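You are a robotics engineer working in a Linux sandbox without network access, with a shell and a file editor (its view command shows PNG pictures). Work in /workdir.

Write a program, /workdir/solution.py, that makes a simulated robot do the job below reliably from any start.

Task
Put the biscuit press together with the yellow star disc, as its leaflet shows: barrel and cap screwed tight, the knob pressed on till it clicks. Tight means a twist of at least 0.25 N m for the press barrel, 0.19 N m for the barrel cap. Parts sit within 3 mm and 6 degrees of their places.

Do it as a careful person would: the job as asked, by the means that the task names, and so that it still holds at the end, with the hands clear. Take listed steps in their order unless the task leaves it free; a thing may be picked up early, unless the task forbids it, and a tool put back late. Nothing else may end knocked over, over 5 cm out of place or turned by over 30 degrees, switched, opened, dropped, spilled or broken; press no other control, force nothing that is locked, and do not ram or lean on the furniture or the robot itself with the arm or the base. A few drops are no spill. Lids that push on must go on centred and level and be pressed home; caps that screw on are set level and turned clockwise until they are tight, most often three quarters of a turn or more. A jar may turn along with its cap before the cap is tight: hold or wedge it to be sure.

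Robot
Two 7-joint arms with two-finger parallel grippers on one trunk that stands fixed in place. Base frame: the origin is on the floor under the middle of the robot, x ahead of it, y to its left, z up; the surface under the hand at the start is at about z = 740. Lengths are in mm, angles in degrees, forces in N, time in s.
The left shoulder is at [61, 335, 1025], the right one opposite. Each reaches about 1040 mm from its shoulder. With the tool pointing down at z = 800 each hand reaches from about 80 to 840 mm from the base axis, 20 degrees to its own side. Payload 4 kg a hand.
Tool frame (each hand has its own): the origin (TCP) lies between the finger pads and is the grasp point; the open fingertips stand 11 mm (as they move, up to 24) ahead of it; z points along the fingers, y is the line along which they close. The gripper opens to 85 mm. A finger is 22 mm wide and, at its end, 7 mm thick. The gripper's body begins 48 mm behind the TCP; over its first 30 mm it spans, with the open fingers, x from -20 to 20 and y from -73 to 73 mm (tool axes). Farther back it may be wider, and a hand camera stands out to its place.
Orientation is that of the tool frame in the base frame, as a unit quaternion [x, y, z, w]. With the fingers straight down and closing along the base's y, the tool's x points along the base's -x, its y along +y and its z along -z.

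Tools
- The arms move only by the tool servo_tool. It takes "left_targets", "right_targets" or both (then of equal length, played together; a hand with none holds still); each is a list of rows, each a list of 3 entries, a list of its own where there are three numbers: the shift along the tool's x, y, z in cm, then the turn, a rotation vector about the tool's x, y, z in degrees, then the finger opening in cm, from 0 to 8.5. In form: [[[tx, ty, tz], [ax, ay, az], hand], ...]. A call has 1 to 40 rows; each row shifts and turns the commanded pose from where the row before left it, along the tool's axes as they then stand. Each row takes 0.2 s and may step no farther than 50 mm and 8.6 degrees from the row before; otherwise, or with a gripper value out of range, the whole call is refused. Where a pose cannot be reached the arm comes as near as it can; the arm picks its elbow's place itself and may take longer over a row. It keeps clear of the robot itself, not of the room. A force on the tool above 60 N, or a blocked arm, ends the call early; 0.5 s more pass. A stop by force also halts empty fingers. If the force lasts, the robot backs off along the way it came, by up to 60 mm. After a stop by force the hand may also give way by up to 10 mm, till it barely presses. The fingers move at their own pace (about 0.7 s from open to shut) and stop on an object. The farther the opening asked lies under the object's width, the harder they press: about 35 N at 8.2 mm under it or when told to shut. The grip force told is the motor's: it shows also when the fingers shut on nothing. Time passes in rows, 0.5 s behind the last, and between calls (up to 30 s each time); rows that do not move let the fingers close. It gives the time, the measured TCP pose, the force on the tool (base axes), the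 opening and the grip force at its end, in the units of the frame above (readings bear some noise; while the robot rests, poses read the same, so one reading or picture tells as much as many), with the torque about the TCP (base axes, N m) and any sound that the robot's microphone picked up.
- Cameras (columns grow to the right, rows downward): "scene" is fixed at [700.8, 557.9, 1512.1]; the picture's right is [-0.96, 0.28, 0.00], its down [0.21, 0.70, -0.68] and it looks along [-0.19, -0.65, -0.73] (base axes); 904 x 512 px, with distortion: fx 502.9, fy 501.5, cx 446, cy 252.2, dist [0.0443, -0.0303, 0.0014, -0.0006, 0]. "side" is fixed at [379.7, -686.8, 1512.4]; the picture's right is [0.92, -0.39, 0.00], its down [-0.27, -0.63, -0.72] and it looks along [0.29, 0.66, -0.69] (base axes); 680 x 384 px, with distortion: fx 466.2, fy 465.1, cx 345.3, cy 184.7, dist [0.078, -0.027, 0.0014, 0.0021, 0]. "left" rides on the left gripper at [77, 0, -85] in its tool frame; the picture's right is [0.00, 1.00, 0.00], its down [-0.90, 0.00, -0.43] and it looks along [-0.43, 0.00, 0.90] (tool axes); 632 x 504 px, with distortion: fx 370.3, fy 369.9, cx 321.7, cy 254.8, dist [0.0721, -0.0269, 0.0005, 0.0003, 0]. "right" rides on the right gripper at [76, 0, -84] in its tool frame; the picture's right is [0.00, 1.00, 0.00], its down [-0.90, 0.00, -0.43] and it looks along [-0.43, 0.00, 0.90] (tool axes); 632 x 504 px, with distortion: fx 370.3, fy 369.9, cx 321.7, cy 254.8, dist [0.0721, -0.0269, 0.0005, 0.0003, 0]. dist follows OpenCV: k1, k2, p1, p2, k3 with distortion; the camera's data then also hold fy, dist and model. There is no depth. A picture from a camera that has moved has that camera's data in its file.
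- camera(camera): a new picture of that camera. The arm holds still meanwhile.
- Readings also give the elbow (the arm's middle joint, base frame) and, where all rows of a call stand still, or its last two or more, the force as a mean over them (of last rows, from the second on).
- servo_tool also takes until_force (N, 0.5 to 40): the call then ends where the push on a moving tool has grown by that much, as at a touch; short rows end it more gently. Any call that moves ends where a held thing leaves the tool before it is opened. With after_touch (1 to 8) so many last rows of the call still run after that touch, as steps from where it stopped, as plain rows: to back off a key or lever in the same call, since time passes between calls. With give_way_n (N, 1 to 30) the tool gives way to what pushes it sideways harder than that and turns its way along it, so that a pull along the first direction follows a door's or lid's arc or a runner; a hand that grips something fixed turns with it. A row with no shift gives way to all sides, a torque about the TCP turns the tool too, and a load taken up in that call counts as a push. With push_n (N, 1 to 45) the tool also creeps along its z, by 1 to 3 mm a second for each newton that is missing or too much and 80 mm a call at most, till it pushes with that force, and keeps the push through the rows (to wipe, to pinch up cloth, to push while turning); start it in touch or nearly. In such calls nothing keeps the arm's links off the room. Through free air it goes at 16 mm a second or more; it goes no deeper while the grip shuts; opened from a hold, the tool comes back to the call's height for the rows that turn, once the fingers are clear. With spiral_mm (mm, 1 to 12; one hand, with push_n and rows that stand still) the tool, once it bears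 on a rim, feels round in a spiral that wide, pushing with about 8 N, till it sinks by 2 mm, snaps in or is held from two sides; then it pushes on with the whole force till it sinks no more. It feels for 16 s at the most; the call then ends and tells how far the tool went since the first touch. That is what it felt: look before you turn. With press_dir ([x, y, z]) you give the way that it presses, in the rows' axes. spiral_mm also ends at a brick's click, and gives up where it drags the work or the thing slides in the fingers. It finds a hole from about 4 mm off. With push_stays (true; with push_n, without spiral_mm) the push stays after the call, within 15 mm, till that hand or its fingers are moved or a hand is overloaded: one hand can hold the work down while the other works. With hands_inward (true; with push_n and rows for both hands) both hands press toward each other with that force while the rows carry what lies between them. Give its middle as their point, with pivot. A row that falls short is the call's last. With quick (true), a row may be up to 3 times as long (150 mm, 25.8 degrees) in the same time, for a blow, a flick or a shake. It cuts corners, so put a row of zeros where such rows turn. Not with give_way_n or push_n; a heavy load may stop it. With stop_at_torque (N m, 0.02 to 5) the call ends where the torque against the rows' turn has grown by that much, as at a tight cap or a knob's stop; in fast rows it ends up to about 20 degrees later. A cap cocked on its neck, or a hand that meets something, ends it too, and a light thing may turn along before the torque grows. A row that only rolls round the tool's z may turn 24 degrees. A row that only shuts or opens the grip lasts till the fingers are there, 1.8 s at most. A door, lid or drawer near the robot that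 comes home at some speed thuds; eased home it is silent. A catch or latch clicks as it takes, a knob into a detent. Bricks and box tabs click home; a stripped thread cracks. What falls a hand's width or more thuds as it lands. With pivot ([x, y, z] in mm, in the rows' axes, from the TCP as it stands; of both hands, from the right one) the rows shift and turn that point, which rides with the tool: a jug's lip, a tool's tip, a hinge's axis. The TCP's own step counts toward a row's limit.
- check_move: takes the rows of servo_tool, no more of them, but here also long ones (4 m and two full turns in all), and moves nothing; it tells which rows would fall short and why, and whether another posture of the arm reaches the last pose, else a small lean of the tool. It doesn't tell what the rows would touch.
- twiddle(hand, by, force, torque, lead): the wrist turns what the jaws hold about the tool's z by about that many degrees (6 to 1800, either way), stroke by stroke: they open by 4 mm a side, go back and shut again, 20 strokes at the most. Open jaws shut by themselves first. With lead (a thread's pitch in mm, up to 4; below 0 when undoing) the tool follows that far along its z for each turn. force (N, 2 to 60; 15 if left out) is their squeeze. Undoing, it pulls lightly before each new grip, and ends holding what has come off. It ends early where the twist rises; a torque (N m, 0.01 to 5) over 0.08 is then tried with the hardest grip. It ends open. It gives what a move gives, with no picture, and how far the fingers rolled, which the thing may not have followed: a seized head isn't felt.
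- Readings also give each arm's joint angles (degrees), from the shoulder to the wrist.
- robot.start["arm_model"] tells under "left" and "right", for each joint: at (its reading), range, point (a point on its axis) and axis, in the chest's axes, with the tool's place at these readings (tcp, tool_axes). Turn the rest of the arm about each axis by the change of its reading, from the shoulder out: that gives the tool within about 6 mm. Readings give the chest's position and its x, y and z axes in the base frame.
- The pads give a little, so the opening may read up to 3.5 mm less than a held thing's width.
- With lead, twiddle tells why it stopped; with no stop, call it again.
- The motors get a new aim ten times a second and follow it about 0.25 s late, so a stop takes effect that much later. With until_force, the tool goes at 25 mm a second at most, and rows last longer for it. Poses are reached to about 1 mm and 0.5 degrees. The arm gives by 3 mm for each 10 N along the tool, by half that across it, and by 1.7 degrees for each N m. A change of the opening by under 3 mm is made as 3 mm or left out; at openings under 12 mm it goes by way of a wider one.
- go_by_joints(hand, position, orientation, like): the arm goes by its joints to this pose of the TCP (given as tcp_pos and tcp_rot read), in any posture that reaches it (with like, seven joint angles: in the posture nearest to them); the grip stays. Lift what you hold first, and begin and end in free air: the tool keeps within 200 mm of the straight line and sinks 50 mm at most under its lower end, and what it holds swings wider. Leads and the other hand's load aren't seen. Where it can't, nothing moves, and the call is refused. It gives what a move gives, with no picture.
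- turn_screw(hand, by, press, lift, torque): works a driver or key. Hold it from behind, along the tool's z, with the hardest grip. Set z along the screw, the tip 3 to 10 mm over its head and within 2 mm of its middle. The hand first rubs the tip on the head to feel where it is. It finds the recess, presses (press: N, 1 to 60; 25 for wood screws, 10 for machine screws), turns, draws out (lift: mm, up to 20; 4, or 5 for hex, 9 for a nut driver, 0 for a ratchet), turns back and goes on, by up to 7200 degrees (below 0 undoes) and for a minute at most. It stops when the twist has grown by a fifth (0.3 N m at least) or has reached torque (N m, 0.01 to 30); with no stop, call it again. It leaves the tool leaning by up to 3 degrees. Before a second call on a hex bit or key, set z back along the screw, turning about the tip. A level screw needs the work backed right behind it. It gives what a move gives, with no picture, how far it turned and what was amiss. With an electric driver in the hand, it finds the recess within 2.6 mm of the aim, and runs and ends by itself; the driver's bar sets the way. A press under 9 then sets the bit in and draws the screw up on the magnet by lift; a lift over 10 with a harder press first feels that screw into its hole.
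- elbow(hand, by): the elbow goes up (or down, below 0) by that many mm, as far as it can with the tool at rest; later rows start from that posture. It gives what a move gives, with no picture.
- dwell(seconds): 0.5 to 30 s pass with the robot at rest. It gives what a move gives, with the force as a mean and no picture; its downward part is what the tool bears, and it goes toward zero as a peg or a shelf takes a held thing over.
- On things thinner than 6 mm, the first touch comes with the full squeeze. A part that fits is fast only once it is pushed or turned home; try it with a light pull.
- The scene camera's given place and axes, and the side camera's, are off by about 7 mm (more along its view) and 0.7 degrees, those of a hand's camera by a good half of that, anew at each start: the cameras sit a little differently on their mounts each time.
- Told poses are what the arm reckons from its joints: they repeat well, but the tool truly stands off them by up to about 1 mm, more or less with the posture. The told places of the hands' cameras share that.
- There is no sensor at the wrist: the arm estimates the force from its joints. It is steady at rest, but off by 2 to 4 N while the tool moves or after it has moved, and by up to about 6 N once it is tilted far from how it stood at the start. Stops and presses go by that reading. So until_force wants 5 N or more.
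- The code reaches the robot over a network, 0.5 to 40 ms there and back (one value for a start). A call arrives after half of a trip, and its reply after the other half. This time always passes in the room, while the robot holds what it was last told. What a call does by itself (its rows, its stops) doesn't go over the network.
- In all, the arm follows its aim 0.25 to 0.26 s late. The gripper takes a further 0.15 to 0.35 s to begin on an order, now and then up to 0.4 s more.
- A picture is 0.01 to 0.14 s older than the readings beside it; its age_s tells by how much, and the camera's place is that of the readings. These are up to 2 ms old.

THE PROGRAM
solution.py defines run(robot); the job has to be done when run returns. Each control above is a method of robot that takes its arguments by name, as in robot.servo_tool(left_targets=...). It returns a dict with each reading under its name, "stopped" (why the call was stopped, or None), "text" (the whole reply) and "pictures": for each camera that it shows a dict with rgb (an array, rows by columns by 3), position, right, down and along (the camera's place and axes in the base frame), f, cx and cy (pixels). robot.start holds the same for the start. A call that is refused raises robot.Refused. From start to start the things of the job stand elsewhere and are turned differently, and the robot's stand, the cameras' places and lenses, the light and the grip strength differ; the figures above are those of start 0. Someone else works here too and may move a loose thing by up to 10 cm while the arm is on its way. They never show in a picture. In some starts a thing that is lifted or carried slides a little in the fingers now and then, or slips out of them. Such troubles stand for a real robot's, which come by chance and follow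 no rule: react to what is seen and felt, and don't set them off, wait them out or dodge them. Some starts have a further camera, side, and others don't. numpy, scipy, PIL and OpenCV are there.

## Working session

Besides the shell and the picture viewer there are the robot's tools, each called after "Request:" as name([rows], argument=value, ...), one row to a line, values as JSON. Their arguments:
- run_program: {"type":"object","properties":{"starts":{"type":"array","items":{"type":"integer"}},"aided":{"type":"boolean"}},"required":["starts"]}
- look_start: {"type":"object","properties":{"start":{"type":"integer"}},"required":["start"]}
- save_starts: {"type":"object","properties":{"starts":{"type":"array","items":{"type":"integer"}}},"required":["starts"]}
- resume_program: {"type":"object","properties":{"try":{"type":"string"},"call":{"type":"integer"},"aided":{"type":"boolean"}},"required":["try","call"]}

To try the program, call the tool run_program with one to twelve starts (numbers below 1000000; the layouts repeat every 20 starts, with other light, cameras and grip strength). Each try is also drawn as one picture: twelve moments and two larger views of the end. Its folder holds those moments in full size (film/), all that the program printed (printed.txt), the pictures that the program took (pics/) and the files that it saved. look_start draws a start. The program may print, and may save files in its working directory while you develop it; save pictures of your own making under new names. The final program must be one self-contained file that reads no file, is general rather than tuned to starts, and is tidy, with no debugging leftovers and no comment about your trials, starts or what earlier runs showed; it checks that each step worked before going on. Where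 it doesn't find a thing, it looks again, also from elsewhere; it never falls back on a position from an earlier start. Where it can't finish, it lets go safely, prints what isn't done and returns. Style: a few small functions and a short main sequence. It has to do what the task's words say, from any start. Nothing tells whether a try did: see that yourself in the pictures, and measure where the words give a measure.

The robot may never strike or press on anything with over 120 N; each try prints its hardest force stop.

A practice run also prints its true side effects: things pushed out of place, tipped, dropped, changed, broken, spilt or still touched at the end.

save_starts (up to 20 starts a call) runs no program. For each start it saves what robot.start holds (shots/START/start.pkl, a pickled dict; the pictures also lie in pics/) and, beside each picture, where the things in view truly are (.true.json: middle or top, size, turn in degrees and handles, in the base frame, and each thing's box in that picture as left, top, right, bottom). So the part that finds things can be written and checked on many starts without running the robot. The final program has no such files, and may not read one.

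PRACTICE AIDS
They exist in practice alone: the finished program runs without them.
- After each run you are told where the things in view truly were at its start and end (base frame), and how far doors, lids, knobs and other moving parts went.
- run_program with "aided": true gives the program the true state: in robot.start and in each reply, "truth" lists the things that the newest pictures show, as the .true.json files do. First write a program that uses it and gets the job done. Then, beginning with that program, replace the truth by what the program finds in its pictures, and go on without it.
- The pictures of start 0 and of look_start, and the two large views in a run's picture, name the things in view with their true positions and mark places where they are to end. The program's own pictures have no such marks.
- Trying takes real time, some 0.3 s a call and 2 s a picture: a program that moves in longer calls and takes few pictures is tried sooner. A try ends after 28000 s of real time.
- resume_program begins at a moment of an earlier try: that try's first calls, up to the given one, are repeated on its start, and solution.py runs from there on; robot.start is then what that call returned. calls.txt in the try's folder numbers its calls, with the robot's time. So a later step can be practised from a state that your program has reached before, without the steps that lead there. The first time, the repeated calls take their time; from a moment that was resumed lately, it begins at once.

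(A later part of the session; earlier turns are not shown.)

```bash
cd /workdir; ls; ls dev; wc -l src/*; cat src/10_geometry.py src/20_vision.py
```

```text
dev
pics
runs
shots
solution.py
src
start0
all.py
build.sh
cam.py
data.py
ed.py
exp.py
fk.py
footer.py
hops.py
layouts.py
lg.sh
lib0.py
load.py
m1.png
m2.png
m3.png
mont.py
s1.txt
shape.py
shape2.py
shape3.py
sum.py
t1.py
t10.py
t11.py
t12.py
t13.py
t14.py
t15.py
t16.py
t17.py
t18.py
t19.py
t2.py
t20.py
t3.py
t4.py
t5.py
t6.py
t7.py
t8.py
t9.py
v.py
v0.py
  171 src/10_geometry.py
  295 src/20_vision.py
  202 src/30_arm.py
  225 src/40_table.py
  153 src/50_handling.py
  304 src/60_steps.py
 1350 total
"""Puts the biscuit press together: foot, yellow disc, barrel, plunger, cap, knob.

Lengths are in mm and angles in degrees. Poses are given in the base frame, lowered so
that the table is at z = 0. A part's pose is the middle of its underside, z along its axis.
"""
import contextlib
import copy
import functools
import itertools
import operator
import re
from collections import namedtuple

import cv2
import numpy as np
from scipy.ndimage import maximum_filter1d
from scipy.spatial.transform import Rotation

X, Y, UP = np.eye(3)
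DOWN = np.diag([-1.0, 1.0, -1.0])


class Trouble(Exception):
    """A move or a step did not come out as meant."""


# ---------------------------------------------------------------- geometry

def unit(v):
    return v / (np.linalg.norm(v) + 1e-12)


def flat(v):
    return np.asarray(v) * [1, 1, 0]


def spin(rotvec):
    return cv2.Rodrigues(np.radians(np.asarray(rotvec, float)))[0]


def rotvec_of(R):
    return Rotation.from_matrix(R).as_rotvec(degrees=True)


def angle(a, b):
    return np.degrees(np.arctan2(np.linalg.norm(np.cross(a, b)), a @ b))


def swing(a, b):
    """The rotation vector of the shortest turn from direction a to direction b."""
    return unit(np.cross(a, b)) * angle(a, b)


def bearing(v):
    return np.degrees(np.arctan2(v[1], v[0]))


class Pose:
    def __init__(self, p, R=np.eye(3)):
        self.p, self.R, self.axis = np.array(p, float), R, R[:, 2]

    def __matmul__(self, other):
        if isinstance(other, Pose):
            return Pose(self @ other.p, self.R @ other.R)
        return self.p + np.asarray(other) @ self.R.T

    def inv(self):
        return Pose(-self.R.T @ self.p, self.R.T)

    def shifted(self, v):
        return Pose(self.p + v, self.R)

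    def turned(self, rotvec, about):
        turn = spin(rotvec)
        return Pose(about + turn @ (self.p - about), turn @ self.R)


def apart(a, b):
    """How far two poses lie apart; a degree counts as 1.5 mm."""
    return max(np.linalg.norm(a.p - b.p), 1.5 * np.linalg.norm(rotvec_of(a.R.T @ b.R)))


# ---------------------------------------------------------------- the parts

# hue: None for white or clear; pieces: convex bodies of revolution, as (height, radius) rings;
# grip: height at which it is held; over: how far the fingertips pass that point;
# seat: height of its underside in the finished press; rests: (tilt, height) of the ways it can lie.
TEAL, YELLOW, ORANGE = (160, 200), (47, 66), (12, 26)
Part = namedtuple('Part', 'name hue pieces width grip over seat rests')
FOOT = Part('foot', TEAL, (((0, 28.75), (24.4, 28.75)),), 57.6, 12, 8, 0, ((0, 0),))
DISC = Part('yellow disc', YELLOW, (((0, 23.55), (4.4, 23.55)),), 46.3, 3.2, 2, 12, ((0, 19), (0, 0)))
BARREL = Part('barrel', None, (((0, 22.4), (1.2, 23.4), (113.8, 23.4), (115, 22.4)),),
              46.5, 102, 10, 17, ((90, 23.4), (0, 0)))
PLUNGER = Part('plunger', None, (((0, 19.7), (9.7, 19.7)), ((10, 5), (136, 5)), ((136, 3.8), (147, 3.8))),
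               10, 131, 8, 17, ((0, 0), (96.5, 20.5)))
CAP = Part('cap', TEAL, (((0, 28.4), (12.6, 28.4), (14, 27)), ((14, 10), (20, 10))),
           56.8, 7, 5, 122, ((0, 0), (180, 20), (90, 28.4)))
KNOB = Part('knob', ORANGE, (((0, 12), (14, 12)), ((11, 12), (16, 17.8), (23, 18), (27.2, 14.8), (28.5, 7))),
            35.6, 21, 10, 154, ((0, 0), (180, 28.5), (71, 11.3), (90, 18)))
PARTS = (FOOT, DISC, BARREL, PLUNGER, CAP, KNOB)
END_FOR_END = Pose(UP * 115, spin(X * 180))


def height_of(part):
    return part.pieces[-1][-1][0]


def radius_of(part):
    return max(r for piece in part.pieces for _, r in piece)


def middle_of(part, pose):
    return pose @ (UP * height_of(part) / 2)


def rings(piece, count=64):
    a = np.arange(count) * 2 * np.pi / count
    return np.concatenate([np.c_[r * np.cos(a), r * np.sin(a), np.full(count, z)] for z, r in piece])


@functools.cache
def body_of(part):
    """Points all over the part, about a centimetre apart."""
    levels = []
    for heights, radii in (np.transpose(piece) for piece in part.pieces):
        for z in np.linspace(heights[0], heights[-1], int(np.ptp(heights) / 12) + 2):
            levels.append((z, np.interp(z, heights, radii)))
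    return rings(levels + [(height_of(part), radius_of(part) / 8)], 16)


def fingertip(opening):
    """How far the fingertips stand ahead of the TCP."""
    return np.interp(opening, [10, 36, 47, 58, 85], [24.2, 22.9, 21.5, 19.4, 11])


def hand_boxes(opening):
    """The hand as boxes (low corner, high corner) in the tool frame; the four finger boxes come first."""
    y, z = opening / 2, fingertip(opening)
    finger = [((-11, y, z - 14), (11, y + 8, z)), ((-14, y, z - 48), (14, y + 17, z - 14))]
    mirrored = [((a[0], -b[1], a[2]), (b[0], -a[1], b[2])) for a, b in finger]
    knuckle = max(y + 31, 58)
    return np.array(finger + mirrored + [
        ((-20, y, -95), (20, knuckle, z - 42)), ((-20, -knuckle, -95), (20, -y, z - 42)),
        ((-20, -50, -100), (20, 50, -48)), ((-54, -20, -120), (0, 20, -82)),
        ((-44, -44, -350), (44, 44, -100)), ((35, -48, -170), (80, 48, -135)),
        ((70, -15, -115), (102, 15, -83))], float)


def corners(boxes):
    pick = np.array(list(itertools.product((False, True), repeat=3)))
    return np.where(pick, boxes[..., 1:, :], boxes[..., :1, :]).reshape(-1, 3)


def gap(boxes, tool, points):
    """The least distance between boxes that ride on the tool and points in the room."""
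    local = (points[np.hypot(*(points - tool.p).T[:2]) < 320] - tool.p) @ tool.R
    out = np.maximum(boxes[:, :1] - local, local - boxes[:, 1:]).clip(0)
    return np.sqrt((out ** 2).sum(2).min(initial=1e4))


def overreach(boxes, tool):
    """How far the hand stands into the back of the table, where the leaflets lean."""
    x, _, z = (tool @ corners(boxes)).T
    return np.max((x - 0.3 * z - 745)[z < 290], initial=0)


def hand_turn(yaw, lean=0):
    """The tool's orientation: fingers down, leaned about the closing line, then turned about the vertical."""
    return spin(UP * yaw) @ spin(Y * lean) @ DOWN


# ---------------------------------------------------------------- seeing

def sample(image, uv):
    uv = np.atleast_3d(uv.astype(np.float32).T).T
    if not uv.size:
        return np.zeros(uv.shape[:2] + image.shape[2:], image.dtype)
    return cv2.remap(image, uv[..., 0], uv[..., 1], cv2.INTER_LINEAR, borderMode=cv2.BORDER_REPLICATE)


def camera_pose(picture, table):
    axes = np.array([picture['right'], picture['down'], picture['along']]).T
    return Pose(np.array(picture['position']) - UP * table, Rotation.from_matrix(axes).as_matrix())


class View:
    """One picture of a hand camera, with the camera's and the tool's pose."""

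    def __init__(self, picture, arm):
        rgb = picture['rgb'].astype(np.float32)
        pixels = rgb[:300:4, ::4].reshape(-1, 3) + 1
        self.rgb = rgb / np.median(pixels / pixels.mean(1, keepdims=True), axis=0).astype(np.float32)
        self.told = camera_pose(picture, arm.table)
        self.camera, self.tool = self.told @ arm.camera_error, self.told @ arm.mount.inv()
        self.K = np.array([[picture['f'], 0, picture['cx']],
                           [0, picture.get('fy', picture['f']), picture['cy']], [0, 0, 1]])
        self.dist = np.array(picture.get('dist', np.zeros(5)), float)
        self.doubt, self.maps = arm.camera_doubt, {}
        self.clear = np.zeros(rgb.shape[:2], np.uint8)
        self.clear[4:-22, 4:-4] = 1
        for box in hand_boxes(arm.opening)[:6]:
            self.hide(self.tool @ corners(np.maximum(box, [-99, -99, -40])))

    def project(self, points):
        q = (points - self.camera.p) @ self.camera.R
        x, y = np.moveaxis(q[..., :2] / np.maximum(q[..., 2:], 1), -1, 0).clip(-1.3, 1.3)
        k1, k2, p1, p2, k3 = self.dist
        r = x * x + y * y
        grow = 1 + r * (k1 + r * (k2 + r * k3))
        xy = np.stack([x * grow + 2 * p1 * x * y + p2 * (r + 2 * x * x),
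                       y * grow + 2 * p2 * x * y + p1 * (r + 2 * y * y)], -1)
        return xy * self.K.diagonal()[:2] + self.K[:2, 2]

    def on_level(self, uv, z):
        """Where the ray through a pixel meets the height z."""
        ray = self.camera.R @ np.append(cv2.undistortPoints(uv.reshape(1, 1, 2), self.K, self.dist), 1)
        return self.camera.p + ray * (z - self.camera.p[2]) / ray[2]

    def hide(self, points):
        """Marks the picture as blocked by the convex body with these corners."""
        hull = cv2.convexHull(self.project(points).round().astype(np.int32))
        cv2.fillConvexPoly(self.clear, hull, 0)

    def behind(self, things):
        """This view, blocked by the given (part, pose) pairs."""
        view = copy.copy(self)
        view.clear = self.clear.copy()
        for part, pose in things:
            for piece in part.pieces:
                view.hide(pose @ rings([(z, r + 1.5) for z, r in piece], 24))
        return view

    def shows(self, uv):
        return sample(self.clear, uv).reshape(uv.shape[:-1]) > 0

    def likeness(self, hue):
        """How much each pixel looks like a part of this hue (strong colours drift in bright light), or like a pale one."""
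        if hue not in self.maps:
            rgb = cv2.GaussianBlur(self.rgb, (0, 0), 0.7)
            low, high = rgb.min(2), rgb.max(2)
            if hue is None:
                self.maps[hue] = np.log(low + 20)
            else:
                hues = cv2.cvtColor(rgb, cv2.COLOR_RGB2HSV)[..., 0]
                strength = (high - low) / (high + 25)
                off = hues - hues.clip(hue[0], hue[1] + 50 * (strength - 0.45).clip(0, 0.15))
                self.maps[hue] = np.minimum(strength, 0.5) * np.exp(-0.5 * (off / 6) ** 2)
        return self.maps[hue]

    def from_above(self, image, z):
        """An image of this view, laid onto the grid of table spots at height z."""
        uv = self.project(SPOTS + UP * z)
        return sample(image, uv), self.shows(uv)


CELL = 4
SPOTS = np.stack(np.meshgrid(np.arange(240, 880, CELL), np.arange(-560, 480, CELL), [0], indexing='ij'), -1)[:, :, 0]
Sight = namedtuple('Sight', 'pose score share')
score_of = operator.attrgetter('score')


def outline(view, part, pose, spacing=2.5):
    """Points of the part's silhouette (part frame) and their outward normals in the picture."""
    hulls = []
    for piece in part.pieces:
        points = rings(piece)
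        uv = view.project(pose @ points).astype(np.float32)
        order = cv2.convexHull(uv, returnPoints=False)[:, 0]
        step = np.roll(uv[order], -1, 0) - uv[order]
        length = np.linalg.norm(step, axis=1) + 1e-6
        hulls.append((points[order], uv[order], step, length, step[:, ::-1] * [1, -1] / length[:, None]))
    found = []
    for points, uv, step, length, normal in hulls:
        ends = np.cumsum(length)
        along = np.arange(0, ends[-1], spacing)
        i = np.searchsorted(ends, along)
        part_way = (1 - (ends[i] - along) / length[i])[:, None]
        at = uv[i] + step[i] * part_way
        free = np.ones(len(at), bool)
        for _, other, _, _, out in hulls:
            if other is not uv:
                free &= (at @ out.T - (other * out).sum(1)).max(1) > 2
        on_part = points[i] + (np.roll(points, -1, 0) - points)[i] * part_way
        found.append(np.c_[on_part, normal[i]][free])
    found = np.concatenate(found)
    return found[:, :3], found[:, 3:]


def edges(view, part, pose, reach):
    """Outline points and normals, the edge found by each, and whether it is seen and whether it is sharp."""
    points, normal = outline(view, part, pose)
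    uv = view.project(pose @ points)
    steps = np.arange(-reach - 2.5, reach + 2.6, 0.5)
    lines = uv[:, None] + normal[:, None] * steps[:, None]
    level = sample(view.likeness(part.hue), lines)
    fall = level[:, 2:-8] - level[:, 8:-2]
    crest = (fall >= maximum_filter1d(fall, 5)) & (fall > np.maximum(0.05, 0.25 * fall.max(1, keepdims=True)))
    crest[:, [0, -1]] = False
    best = np.argmax(crest * np.arange(fall.shape[1]), axis=1)
    each = np.arange(len(best))
    across = sample(view.rgb, lines)[each[:, None], best[:, None] + np.arange(11)]
    across = across - across[:, -2:].mean(1, keepdims=True)
    inner = across[:, :2].mean(1)
    inside = np.einsum('ijk,ik->ij', across, inner) / ((inner ** 2).sum(1, keepdims=True) + 1e-3)
    offset = steps[best + 5] + ((inside.clip(-0.2, 1.2).sum(1) - 5.5) / 2).clip(-1, 1)
    seen = view.shows(uv - normal * 2)
    return points, normal, uv + normal * offset[:, None], seen, seen & crest.any(1)


def misfit(view, pose, points, normal, edge):
    return ((view.project(pose @ points) - edge) * normal).sum(1)


def solve(residuals, x, scale, rounds=3):
    """Robust least squares. x counts in standard deviations and is drawn to zero."""
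    for _ in range(rounds):
        r = residuals(x)
        J = np.stack([(residuals(x + step) - r) / 0.01 for step in 0.01 * np.eye(len(x))], 1)
        weighted = J.T / (1 + (r / scale) ** 2)
        x = x - np.linalg.solve(weighted @ J + np.eye(len(x)), weighted @ r + x)
    return x


def fit(view, part, guess, slack, axes=np.eye(3), reach=5):
    """Fits the part's silhouette. slack: how far it may shift and turn along and about the given axes."""
    slack, x = np.array(slack, float), np.zeros(6)
    pivot = guess @ (UP * part.grip)

    def placed(x):
        return guess.turned(axes @ (x * slack)[3:], pivot).shifted(axes @ (x * slack)[:3])

    for reach in [r for r in (18, 9, 5, 3, 2) if r <= reach]:
        points, normal, edge, seen, sharp = edges(view, part, placed(x), reach)
        if sharp.sum() < 8:
            return Sight(guess, 0, seen.sum() / max(len(seen), 1))
        found = points[sharp], normal[sharp], edge[sharp]
        x = solve(lambda x: misfit(view, placed(x), *found), x, reach / 3)
    good = np.abs(misfit(view, placed(x), *found)) < 1
    plausible = np.exp(-0.3 * max(np.abs(x).max() - 2.5, 0) ** 2)
    return Sight(placed(x), plausible * good.sum() / seen.sum(), seen.mean())


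def slide(view, part, guess, radius):
    """Shifts the guess over the table, within radius, to where its outline best meets edges."""
    if ('slope', part.hue) not in view.maps:
        smooth = cv2.GaussianBlur(view.likeness(part.hue), (0, 0), 1.3)
        view.maps['slope', part.hue] = cv2.merge(np.gradient(smooth)[::-1])
    middle = middle_of(part, guess)
    scale = view.K[0, 0] / np.linalg.norm(middle - view.camera.p)
    points, normal = outline(view, part, guess, 5 * scale)
    steps = np.linspace(-radius * scale, radius * scale, 2 * int(min(radius * scale / 2, 20)) + 3)
    shifts = np.stack(np.meshgrid(steps, steps), -1).reshape(-1, 2)
    uv = view.project(guess @ points) + shifts[:, None]
    slope = sample(view.maps['slope', part.hue], uv) * view.shows(uv)[..., None]
    outward = -np.einsum('ijk,jk->ij', slope, normal)
    along = np.abs(np.einsum('ijk,jk->ij', slope, normal[:, ::-1] * [1, -1]))
    strength = np.tanh((outward - along).clip(0) / 0.03).sum(1) / max(len(points), 1)
    best = np.argmax(strength)
    return strength[best], guess.shifted(view.on_level(view.project(middle) + shifts[best], middle[2]) - middle)


def has_colour(view, part, pose):
    """Whether the inside of the outline suits the part: its hue or none, and open only in the foot."""
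    points, normal = outline(view, part, pose)
    within = view.project(pose @ points) - 2.5 * normal
    within = within[view.shows(within)]
    if len(within) < 10:
        return False
    if part.hue is None:
        rgb = sample(view.rgb, within)[0]
        return np.percentile(np.ptp(rgb, axis=1) / (rgb.max(1) + 25), 60) < 0.2
    if np.median(sample(view.likeness(part.hue), within)) < (0.28 if part is DISC else 0.22):
        return False
    if part not in (FOOT, CAP):
        return True
    inner, rim = (view.project(pose @ rings([ring])) for ring in ((13, 15), (part.pieces[0][1][0], 26.5)))
    teal = view.likeness(TEAL) * (view.rgb.max(2) + 25)
    inner, rim = (sample(teal, uv)[0][view.shows(uv)] for uv in (inner, rim))
    return min(len(inner), len(rim)) > 20 and (np.mean(inner < 0.5 * np.percentile(rim, 60)) > 0.2) == (part is FOOT)


def in_view(view, part, pose):
    """The share of the part that the picture would show."""
    return view.shows(view.project(pose @ body_of(part))).mean()


def refit(view, part, guess, radius=12):
    """The part resting as in guess, but up to radius away from it."""
    if in_view(view, part, guess) < 0.3:
        return Sight(guess, 0, 0)
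    lying = abs(guess.axis[2]) < 0.7
    slack, near = [10, 10, view.doubt + 0.8, 0, 0, 8 * lying], slide(view, part, guess, radius)[1]
    sight = fit(view, part, near, slack)
    for pose, reach in ((near, 9), (near, 18), (guess, 9)):
        if sight.score < 0.85:
            sight = max(sight, fit(view, part, pose, slack, reach=reach), key=score_of)
    way = middle_of(part, sight.pose) - view.camera.p if view.doubt else UP
    level = sight.pose.shifted(way * (guess.p[2] - sight.pose.p[2]) / way[2])
    return Sight(level, sight.score * has_colour(view, part, sight.pose), sight.share)


def leaning(view, part, guess):
    """The part near the guess, propped up at any slant."""
    tilts = [0 * X] + [spin(UP * yaw) @ X * 22 for yaw in range(0, 360, 90)]
    sight = max((fit(view, part, guess.turned(tilt, middle_of(part, guess)), [10, 10, 10, 15, 15, 15], reach=9)
                 for tilt in tilts), key=score_of)
    grounded = -2.5 < (sight.pose @ body_of(part))[:, 2].min() < 26
    return sight._replace(score=(sight.score - 0.05) * (grounded and has_colour(view, part, sight.pose)))


def at_rest(part, pose):
    """Whether the part lies in one of the ways that it can on a flat top."""
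    return any(abs(angle(pose.axis, UP) - tilt) + abs(pose.p[2] - z) < 1 for tilt, z in part.rests)


def blobs(view, part, count):
    """Spots on the table that stand out in the part's colour, the strongest first."""
    level, shown = view.from_above(view.likeness(part.hue), 15)
    weight = shown.astype(np.float32)
    near, wide = (cv2.GaussianBlur(level * weight, (0, 0), s / CELL) / (cv2.GaussianBlur(weight, (0, 0), s / CELL) + 1e-3)
                  for s in (13, 34))
    rise = (near - wide) * weight
    peak = (rise >= cv2.dilate(rise, np.ones((13, 13)))) & (rise > 0.03)
    return SPOTS[peak][np.argsort(-rise[peak])][:count]


def search(view, part, fallen):
    """All places where this picture seems to show the part at rest, the likeliest first."""
    guesses = []
    for spot, (tilt, z) in itertools.product(blobs(view, part, 6 if part.hue else 14), part.rests):
        lying = 45 < tilt < 135
        back = height_of(part) / 2 if part is not PLUNGER else 5
        tries = []
        for yaw in range(0, 180 if part is BARREL else 360, 12) if lying else [0]:
            R = spin(UP * yaw) @ spin(Y * tilt)
            tries.append(slide(view, part, Pose(spot + UP * z - flat(R[:, 2]) * back, R), 15 + 0.4 * back * lying))
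        guesses.append(max(tries, key=lambda t: t[0]))
    guesses.sort(key=lambda t: -t[0])
    sights = [refit(view, part, pose, 8) for strength, pose in guesses[:2 + 2 * len(part.rests)] if strength > 0.2]
    sights = sorted((s for s in sights if s.share > 0.6), key=score_of, reverse=True)
    sights += [leaning(view, part, s.pose) for s in sights[:3] if fallen and not view.doubt and s.score < 0.9]
    return sorted(sights, key=score_of, reverse=True)


def camera_error_from(sightings):
    """The offset of a camera from its told place that makes all (view, pose) sightings of the foot agree."""
    found = []
    for view, pose in sightings:
        sight = fit(view, FOOT, Pose(pose.p), [10, 10, 10, 0, 0, 0], reach=9)
        points, normal, edge, _, sharp = edges(view, FOOT, sight.pose, 2)
        found.append((copy.copy(view), points[sharp], normal[sharp], edge[sharp]))
    middle = np.median([flat(pose.p) for _, pose in sightings], axis=0)

    def unpack(x):
        return Pose(x[:3] * [4, 4, 7], spin(x[3:6] * 0.4)), Pose(middle + [10 * x[6], 10 * x[7], 0])

    def residuals(x):
        error, foot = unpack(x)
        for view, *_ in found:
            view.camera = view.told @ error
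        return np.concatenate([misfit(view, foot, *rest) / 4 for view, *rest in found])

    x = solve(residuals, solve(residuals, np.zeros(8), 10), 0.2)
    return *unpack(x), 4 * np.percentile(np.abs(residuals(x)), 85)
```

```bash
cd /workdir; cat src/30_arm.py src/40_table.py
```

```text
# ---------------------------------------------------------------- one arm

class Arm:
    UPPER, FORE, WRIST, NEAREST, FARTHEST = 420, 314, 309.5, 335, 724
    AT_EASE = [-23, 17, 0, 97, 0, 66, 84]

    def __init__(self, robot, side):
        self.robot, self.side, self.reply = robot, side, robot.start
        self.sign = 1 if side == 'left' else -1
        self.table, self.asked = 740.0, 85.0
        self.shoulder = np.array([61, 335 * self.sign, 1025 - self.table])
        self.mount = self.pose.inv() @ camera_pose(robot.start['pictures'][side], self.table)
        self.camera_error, self.camera_doubt = Pose([0, 0, 0]), 7
        self.part = self.hold = None
        self.hold_unsure = self.clicked = False
        self.parking = Pose([440, 500 * self.sign, 275], hand_turn(120 * self.sign))

    def read(self, name):
        return np.array(self.reply[f'{self.side}_{name}'], float)

    @property
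    def pose(self):
        return Pose(self.read('tcp_pos') - UP * self.table, Rotation.from_quat(self.read('tcp_rot')).as_matrix())

    @property
    def opening(self):
        return float(self.read('gripper_width'))

    @property
    def joints(self):
        return self.read('joint angles')

    @property
    def tangled(self):
        """Whether shoulder or wrist has flipped over, or a joint is at its end."""
        return min(self.joints[1], self.joints[5]) < 0 or np.abs(self.joints).max() > 173

    @property
    def pinch(self):
        """The point of the held part's axis that lies between the pads, in the tool frame."""
        return self.hold.p + self.hold.axis * ((UP * (fingertip(self.part.width) - 10) - self.hold.p) @ self.hold.axis)

    def grips(self, width):
        return width - 4 < self.opening < width + 3

    def boxes(self, opening=None):
        """The hand, with what it holds."""
        boxes = hand_boxes(self.asked if opening is None else opening)
        if not self.part:
            return boxes
        held = (self.hold @ body_of(self.part)).reshape(-1, 16, 3)
        return np.concatenate([hand_boxes(self.part.width), np.stack([held.min(1), held.max(1)], 1)])

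    def look(self):
        return View(self.robot.camera(camera=self.side)['pictures'][self.side], self)

    def stretch(self, tool):
        return tool.p - self.WRIST * tool.axis - self.shoulder

    def elbow_for(self, tool):
        """The elbow at its highest, from the shoulder."""
        out = self.stretch(tool)
        length = np.linalg.norm(out)
        lift = np.arccos(np.clip((self.UPPER ** 2 + length ** 2 - self.FORE ** 2) / (2 * self.UPPER * length), -1, 1))
        return spin(unit(np.cross(out, UP)) * np.degrees(lift)) @ out * self.UPPER / length

    def wrist(self, tool):
        """Twist, bend and roll of the wrist with the elbow at its highest. The last joint reads 180 less the roll."""
        out, across = self.stretch(tool), tool.R[:, 1]
        forearm = out - self.elbow_for(tool)
        hinge = np.cross(forearm, tool.axis)
        roll = self.sign * bearing([across @ hinge, np.cross(across, hinge) @ tool.axis])
        return angle(np.cross(UP, out), hinge), angle(forearm, tool.axis), (roll + 20) % 360 - 20

    def reaches(self, tool):
        out = self.stretch(tool)
        if not self.NEAREST < np.linalg.norm(out) < self.FARTHEST or self.elbow_for(tool) @ unit(flat(out)) < 50:
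            return False
        twist, bend, roll = self.wrist(tool)
        return twist < 110 and 25 < bend < 112 and 0 < roll < 320

    def effort(self, tool):
        """A rough price for taking this pose: travel, lean and joints near their ends count."""
        stretch, (twist, bend, roll) = np.linalg.norm(self.stretch(tool)), self.wrist(tool)
        return (np.linalg.norm(tool.p - self.pose.p) / 100 + abs(roll + self.joints[6] - 180) / 80 + abs(roll - 150) / 40
                + angle(tool.axis, -UP) / 3 + max(stretch - 670, 400 - stretch, 0) / 10 + max(twist - 45, 0) / 4
                + max(55 - bend, bend - 95, 0) / 2 + max(30 - roll, roll - 295, 0) / 2)

    def drawn_in(self, tool):
        """The pose, pulled level toward the shoulder as far as the arm's length demands."""
        out = self.stretch(tool)
        over = np.linalg.norm(flat(out)) - np.sqrt((self.FARTHEST + 3) ** 2 - out[2] ** 2)
        return tool.shifted(-unit(flat(out)) * max(over, 0))

    def between(self, start, goal, step, turn):
        """Poses from after start up to goal, turning the way round that the wrist can follow."""
        ends = []
        for tool in (start, goal):
            lean = swing(-UP, tool.axis)
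            yaw = bearing(spin(-lean) @ -tool.R[:, 0])
            wound = bearing(tool.p - self.shoulder) + self.sign * self.wrist(tool)[2]
            ends.append(np.r_[tool.p, yaw + 360 * round((wound - yaw) / 360), lean])
        change = ends[1] - ends[0]
        count = int(max(np.linalg.norm(change[:3]) / step, np.linalg.norm(change[3:]) / turn)) + 1
        way = [ends[0] + change * i / count for i in range(1, count)]
        return [self.drawn_in(Pose(x[:3], spin(x[4:]) @ hand_turn(x[3]))) for x in way] + [goal]

    def rows(self, goals, step=38, turn=7.5, longest=(48, 8.4)):
        rows, last = [], self.pose
        for goal in goals:
            for pose in self.between(last, goal, step, turn):
                change, last = last.inv() @ pose, pose
                shift, rotvec = change.p, rotvec_of(change.R)
                count = int(max(np.linalg.norm(shift) / longest[0], np.linalg.norm(rotvec) / longest[1])) + 1
                for i in range(count):
                    rows.append([list(spin(rotvec * i / count).T @ shift / count / 10), list(rotvec / count), self.asked / 10])
            rows.append([[0, 0, 0], [0, 0, 0], self.asked / 10])
        return rows

    def can(self, goals):
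        rows = self.rows(goals, 140, 28, (999, 99))[:40]
        return 'every row is in reach' in self.robot.check_move(**{self.side + '_targets': rows})['text']

    def send(self, rows, **stops):
        """Plays the rows; tells whether they were stopped."""
        for i in range(0, len(rows), 40):
            self.reply = self.robot.servo_tool(**{self.side + '_targets': rows[i:i + 40]}, **stops)
            self.clicked |= bool(re.search('heard.*(snap|click)', self.reply['text']))
            if self.part and not self.grips(self.part.width):
                raise Trouble(f'the {self.part.name} slipped out of the fingers')
            if self.reply['stopped']:
                return True
        return False

    def move(self, *goals, within=3, step=38, **stops):
        """Goes through the goals, and for the last one again if it is missed by that many mm."""
        for _ in range(2):
            if self.send(self.rows(goals, step), **stops):
                raise Trouble(f'the {self.side} arm was stopped: {self.reply["stopped"]}')
            goals = goals[-1:]
            if not within < apart(self.pose, goals[0]) < 25:
                break
        if apart(self.pose, goals[0]) > 8:
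            raise Trouble(f'the {self.side} arm fell short')

    def trim(self, goal, within=0.55):
        """The joints move in small jerks: inches on till the tool, or the underside of what it holds, is in place."""
        point = self.hold.p if self.part else np.zeros(3)
        for _ in range(8):
            off = goal @ point - self.pose @ point
            if np.linalg.norm(off * [1, 1, 0.6]) < within:
                break
            self.send(self.rows([self.pose.shifted(off / 2)]))

    def unwind(self, joint):
        """Rolls the wrist to this reading of its last joint."""
        by = self.sign * (joint - self.joints[6])
        count = int(abs(by) / 20) + 1
        self.send([[[0, 0, 0], [0, 0, by / count], self.asked / 10]] * count)

    def rise(self, by):
        self.send(self.rows([self.drawn_in(self.pose.shifted(UP * by))], step=20))

    def touch(self, depth, force=6):
        """Lowers the tool till it meets something; tells whether it did."""
        return self.send(self.rows([self.pose.shifted(-UP * depth)], step=max(1.5, depth / 38)), until_force=force)

    def lower(self, expected, depth):
        """Lowers the tool till it bears, twice if it stops over the expected height; tells whether it got there."""
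        end = self.pose.p[2] - depth
        self.touch(depth)
        if self.pose.p[2] > expected:
            self.touch(self.pose.p[2] - end)
        return self.pose.p[2] <= expected

    def torque(self):
        """The twist about the vertical that the tool bears at rest."""
        self.reply = self.robot.dwell(seconds=0.5)
        return self.read('ft_torque')[2]

    def fingers(self, opening):
        self.asked = float(np.clip(opening, 0, 85))
        self.send([[[0, 0, 0], [0, 0, 0], self.asked / 10]])
        self.send([[[0, 0, 0], [0, 0, 0], self.asked / 10]])

    def let_go(self, opening):
        self.part = self.hold = None
        self.fingers(opening)

    def raise_elbow(self):
        """The elbow drifts down as the arm moves about; this brings it back up."""
        if abs(self.joints[2]) > 25:
            self.reply = self.robot.elbow(hand=self.side, by=300)

    def untangle(self):
        """Goes high and then to the parking place, in the posture that leaves the joints most room."""
        self.rise(max(290 - self.pose.p[2], 0))
        place, turn = self.parking.p + UP * self.table, Rotation.from_matrix(self.parking.R).as_quat()
        with contextlib.suppress(self.robot.Refused):
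            self.reply = self.robot.go_by_joints(hand=self.side, position=list(place), orientation=list(turn), like=self.AT_EASE)


# ---------------------------------------------------------------- the table: what is where, and the ways over it

LOOKOUTS = ((630, -240), (630, 130), (480, -60), (740, -60), (540, -400), (480, 240), (740, -330), (740, 260), (340, 0))
SURE = 0.68


def price(arm, tool, boxes, points):
    """The arm's effort for this pose, and more for coming near the points or the leaflets."""
    if not arm.reaches(tool) or (tool @ corners(boxes[:11]))[:, 2].min() < 0.5:
        return np.inf
    return arm.effort(tool) + 200 / (gap(boxes, tool, points) + 1) + overreach(boxes, tool) / 3


class Table:
    def __init__(self, robot):
        self.arms = [Arm(robot, 'left'), Arm(robot, 'right')]
        self.troubles = Trouble, robot.Refused
        self.first_views = [View(robot.start['pictures'][arm.side], arm) for arm in self.arms]
        self.places, self.clutter = {}, np.zeros((0, 3))
        self.hints, self.doubted = [], set()       # where lost parts were last; parts that a glance has missed
        self.fallen = set()                        # parts that have been dropped and may lean on something
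        self.chosen, self.unlucky = [], []         # the tool pose last chosen; those after which trouble came
        self.site, self.fitted = None, []          # where the press is built; the parts on the foot
        self.together = False                      # both hands are at the press
        self.ends_known = self.threaded = False    # it is known which end of the barrel goes down; it has taken the thread

    def other(self, arm):
        return self.arms[arm is self.arms[0]]

    def missing(self):
        elsewhere = [*self.places, *self.fitted, *(arm.part for arm in self.arms)]
        return [part for part in PARTS if part not in elsewhere]

    def lose(self, part, near):
        self.places.pop(part, None)
        self.hints.append(flat(near))
        self.ends_known &= part is not BARREL

    def seat(self, part):
        return self.places[FOOT].shifted(UP * part.seat)

    def things(self, but=()):
        """(part, pose) of all parts on the table, the fitted ones included."""
        things = list(self.places.items()) + [(part, self.seat(part)) for part in self.fitted if FOOT in self.places]
        return [thing for thing in things if thing[0] not in but]

    def model(self, part, whole=False):
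        """What to look for. With the barrel on, the foot is no longer open; from afar it shows along with the cap."""
        covered = BARREL in self.fitted or BARREL in self.places and self.places[BARREL].p[2] > 100
        if part is not FOOT or not covered:
            return part
        cap = tuple((z + CAP.seat + 2.5, r) for z, r in CAP.pieces[0])
        return FOOT._replace(name='press', pieces=FOOT.pieces + (cap,) * (whole and CAP in self.fitted))

    def search(self, view, part):
        return search(view, self.model(part, whole=True), part in self.fallen)

    def obstacles(self, but=()):
        return np.concatenate([self.clutter] + [pose @ body_of(part) for part, pose in self.things(but)])

    def unblocked(self, view, arm, part, pose):
        """The view without what stands between the camera and this part."""
        def distance(thing):
            return np.linalg.norm(middle_of(*thing) - view.camera.p)

        others = self.things([part] + [inner for inner in self.fitted[:3] if part is FOOT])
        held = [(arm.part, view.tool @ arm.hold)] if arm.part else []
        return view.behind(held + [thing for thing in others if distance(thing) < distance((part, pose))])

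    def look(self, arm):
        """Takes a picture, brings the places of the parts in it up to date and drops those that are gone."""
        view = arm.look()
        for part, pose in list(self.places.items()):
            model, part_view = self.model(part), self.unblocked(view, arm, part, pose)
            if in_view(part_view, model, pose) < 0.7 or np.linalg.norm(pose.p - view.camera.p) > 450:
                continue
            sight = refit(part_view, model, pose, 15 + view.doubt)
            if sight.score < (0.85 if part in self.fallen else SURE):
                sights = [s for s in self.search(view, part) if np.linalg.norm(s.pose.p - pose.p) < 190]
                sight = sights[0] if sights and sights[0].score > 0.82 else sight
            if sight.score > 0.6:
                self.places[part] = sight.pose
            elif sight.score < 0.3 and part not in self.doubted:
                self.doubted.add(part)
                self.lose(part, pose.p)
        return view

    def see(self, arm, view, part, least=0.6):
        """The exact pose of a part that should be in this view."""
        if self.missing():
            raise Trouble(f'the {self.missing()[0].name} is no longer where it was')
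        pose = self.places[part]
        sight = refit(self.unblocked(view, arm, part, pose), self.model(part), pose, 8 + 2 * view.doubt)
        if sight.score < least or sight.share < 0.3:
            self.lose(part, pose.p)
            raise Trouble(f'the {part.name} is not seen where it was')
        self.places[part] = sight.pose
        return sight.pose

    def find(self, arm, part, least=0.6):
        return self.see(arm, self.look(arm), part, least)

    def route(self, arm, goal, opening=None):
        """Up, over and down to the goal, no higher than the things on the way demand or the other hand allows."""
        other, boxes = self.other(arm), arm.boxes(opening)
        hand = other.pose @ np.concatenate([np.linspace(*corners(box).reshape(2, 4, 3), 6) for box in other.boxes()]).reshape(-1, 3)
        points = np.concatenate([self.obstacles(), hand])
        floor = max([190 if part in (FOOT, PLUNGER, BARREL) else 60 for part in self.missing()], default=0)
        ends = raised = [arm.pose, goal]
        allowed = max(overreach(boxes, end) for end in ends) + 5
        for z in range(50, 400, 25):
            higher = [arm.drawn_in(end.shifted(UP * max(z - end.p[2], 0))) for end in ends]
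            if any(gap(boxes, tool, hand) < min(gap(boxes, end, hand), 20) for tool, end in zip(higher, ends)):
                break
            raised = higher
            if all(gap(boxes, tool, points) > 22 and (tool @ corners(boxes))[:, 2].min() > floor + 25
                   and overreach(boxes, tool) < allowed for tool in raised[:1] + arm.between(*raised, 25, 12)):
                break
        return [tool for tool, end in zip(raised, ends) if tool.p[2] > end.p[2] + 1] + [goal]

    def park(self, arm):
        if apart(arm.pose, arm.parking) > 30:
            arm.move(*self.route(arm, arm.parking), within=8)
            arm.raise_elbow()

    def make_way(self, arm):
        if not self.together:
            self.park(self.other(arm))

    def untangle(self, arm):
        for each in (self.other(arm), arm):
            with contextlib.suppress(*self.troubles):
                self.park(each)
        arm.untangle()

    def go(self, arm, goal, opening=None):
        self.make_way(arm)
        way = self.route(arm, goal, max(arm.asked, opening or 0))
        if opening is not None:
            arm.asked = opening
        arm.move(*way, within=6)
        arm.raise_elbow()

    def choose(self, options, what):
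        """The cheapest of the (price, arm, poses, ...) options whose poses the arm can really go through."""
        def total(option):
            return option[0] + sum(max(25 - apart(option[2][-1], tool) / 3, 0) for tool in self.unlucky)

        for arm in self.arms:
            if arm.tangled and not arm.part:
                self.untangle(arm)
        for _, arm, poses, *rest in sorted((option for option in options if option[0] < np.inf), key=total)[:16]:
            self.make_way(arm)
            if arm.can(self.route(arm, poses[0]) + list(poses[1:])):
                self.chosen = poses[-1:]
                return arm, poses, *rest
        raise Trouble(f'there is no way to {what}')

    def look_over(self, spot, earlier):
        """Looks at a spot from high up, from another side than the earlier views."""
        options = []
        for arm, yaw, lean in itertools.product(self.arms, range(0, 360, 20), (0, 15, -15, 30, -30)):
            R = hand_turn(yaw, lean)
            camera = np.r_[spot[:2], 0] - R @ unit(np.array([-0.28, 0, 1])) * 400
            tool = Pose(camera - R @ arm.mount.p, R)
            if arm.reaches(tool) and tool.p[2] > 240 and not overreach(arm.boxes(), tool):
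                same = sum(max(150 - np.linalg.norm(camera - view.camera.p), 0) for view in earlier)
                options.append((arm.effort(tool) + same / 5 + 40 * bool(arm.part), arm, [tool]))
        arm, (tool,) = self.choose(options, 'look over the table')
        self.go(arm, tool, None if arm.part else 85)
        view = self.look(arm)
        return view.behind([(arm.part, view.tool @ arm.hold)] if arm.part else [])

    def survey(self):
        """Looks for the missing parts till each shows at the same place in two pictures."""
        views, self.first_views, guesses = self.first_views, [], {part: [] for part in PARTS}
        spots = itertools.cycle(LOOKOUTS)
        for turn in range(12):
            unsure = [self.weigh(part, guesses[part], views) for part in self.missing()]
            if not self.missing():
                self.hints.clear()
                return self.note_clutter(views)
            unsure = [spot for spot in unsure if spot is not None and turn >= 2 and turn % 3]
            spot = self.hints.pop() if self.hints else unsure[0] if unsure else next(spots)
            views.append(self.look_over(np.clip(spot[:2], (330, -450), (760, 350)), views))
        self.fallen.update(self.missing())
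        raise Trouble(f'the {self.missing()[0].name} is nowhere to be seen')

    def weigh(self, part, guesses, views):
        """Tests all guesses for a part in all views. Places the part, or gives the spot worth another look."""
        model = self.model(part, whole=True)
        for view in views:
            if ('searched', part) not in view.maps:
                view.maps['searched', part] = True
                guesses += [(s.pose, {}) for s in self.search(view, part) if s.score > 0.55 and not any(
                    np.linalg.norm(flat(middle_of(part, s.pose) - middle_of(*thing))) < 25 for thing in self.things())]
        for (pose, sights), view in itertools.product(guesses, views):
            if view not in sights:
                sights[view] = refit(view, model, pose, 12 + 2 * view.doubt)
        support = [sum(s.share * (s.score - 0.45 - np.linalg.norm(s.pose.p - pose.p) / 120 - 0.1 * (pose.axis[2] < -0.7))
                       for s in sights.values() if s.share > 0.6) for pose, sights in guesses]
        if max(support, default=0) <= 0:
            return None
        pose, sights = guesses[np.argmax(support)]
        good = [s for s in sights.values() if s.share > 0.6 and s.score > SURE]
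        if len(good) > 1:
            self.places[part] = max(good, key=lambda s: s.score * s.share).pose
            return None
        return middle_of(part, pose)

    def note_clutter(self, views):
        """Keeps the spots where something coloured lies that is no part of the press."""
        if len(self.clutter) or not views:
            return
        votes = np.zeros(SPOTS.shape[:2])
        for view in views:
            chroma, shown = view.from_above(np.ptp(view.rgb, axis=2) / (view.rgb.max(2) + 25), 15)
            votes += np.where(chroma > 0.17, 1, -0.9) * shown
        spots = SPOTS[::2, ::2][cv2.morphologyEx(np.uint8(votes > 0), cv2.MORPH_OPEN, np.ones((3, 3)))[::2, ::2] > 0]
        for part, pose in self.things():
            body = pose @ body_of(part)
            spots = spots[np.linalg.norm(spots[:, None] - flat(body), axis=2).min(1) > (4 if part is DISC else 22)]
        self.clutter = spots + UP * 22 * (spots[:, :1] < 760)
```

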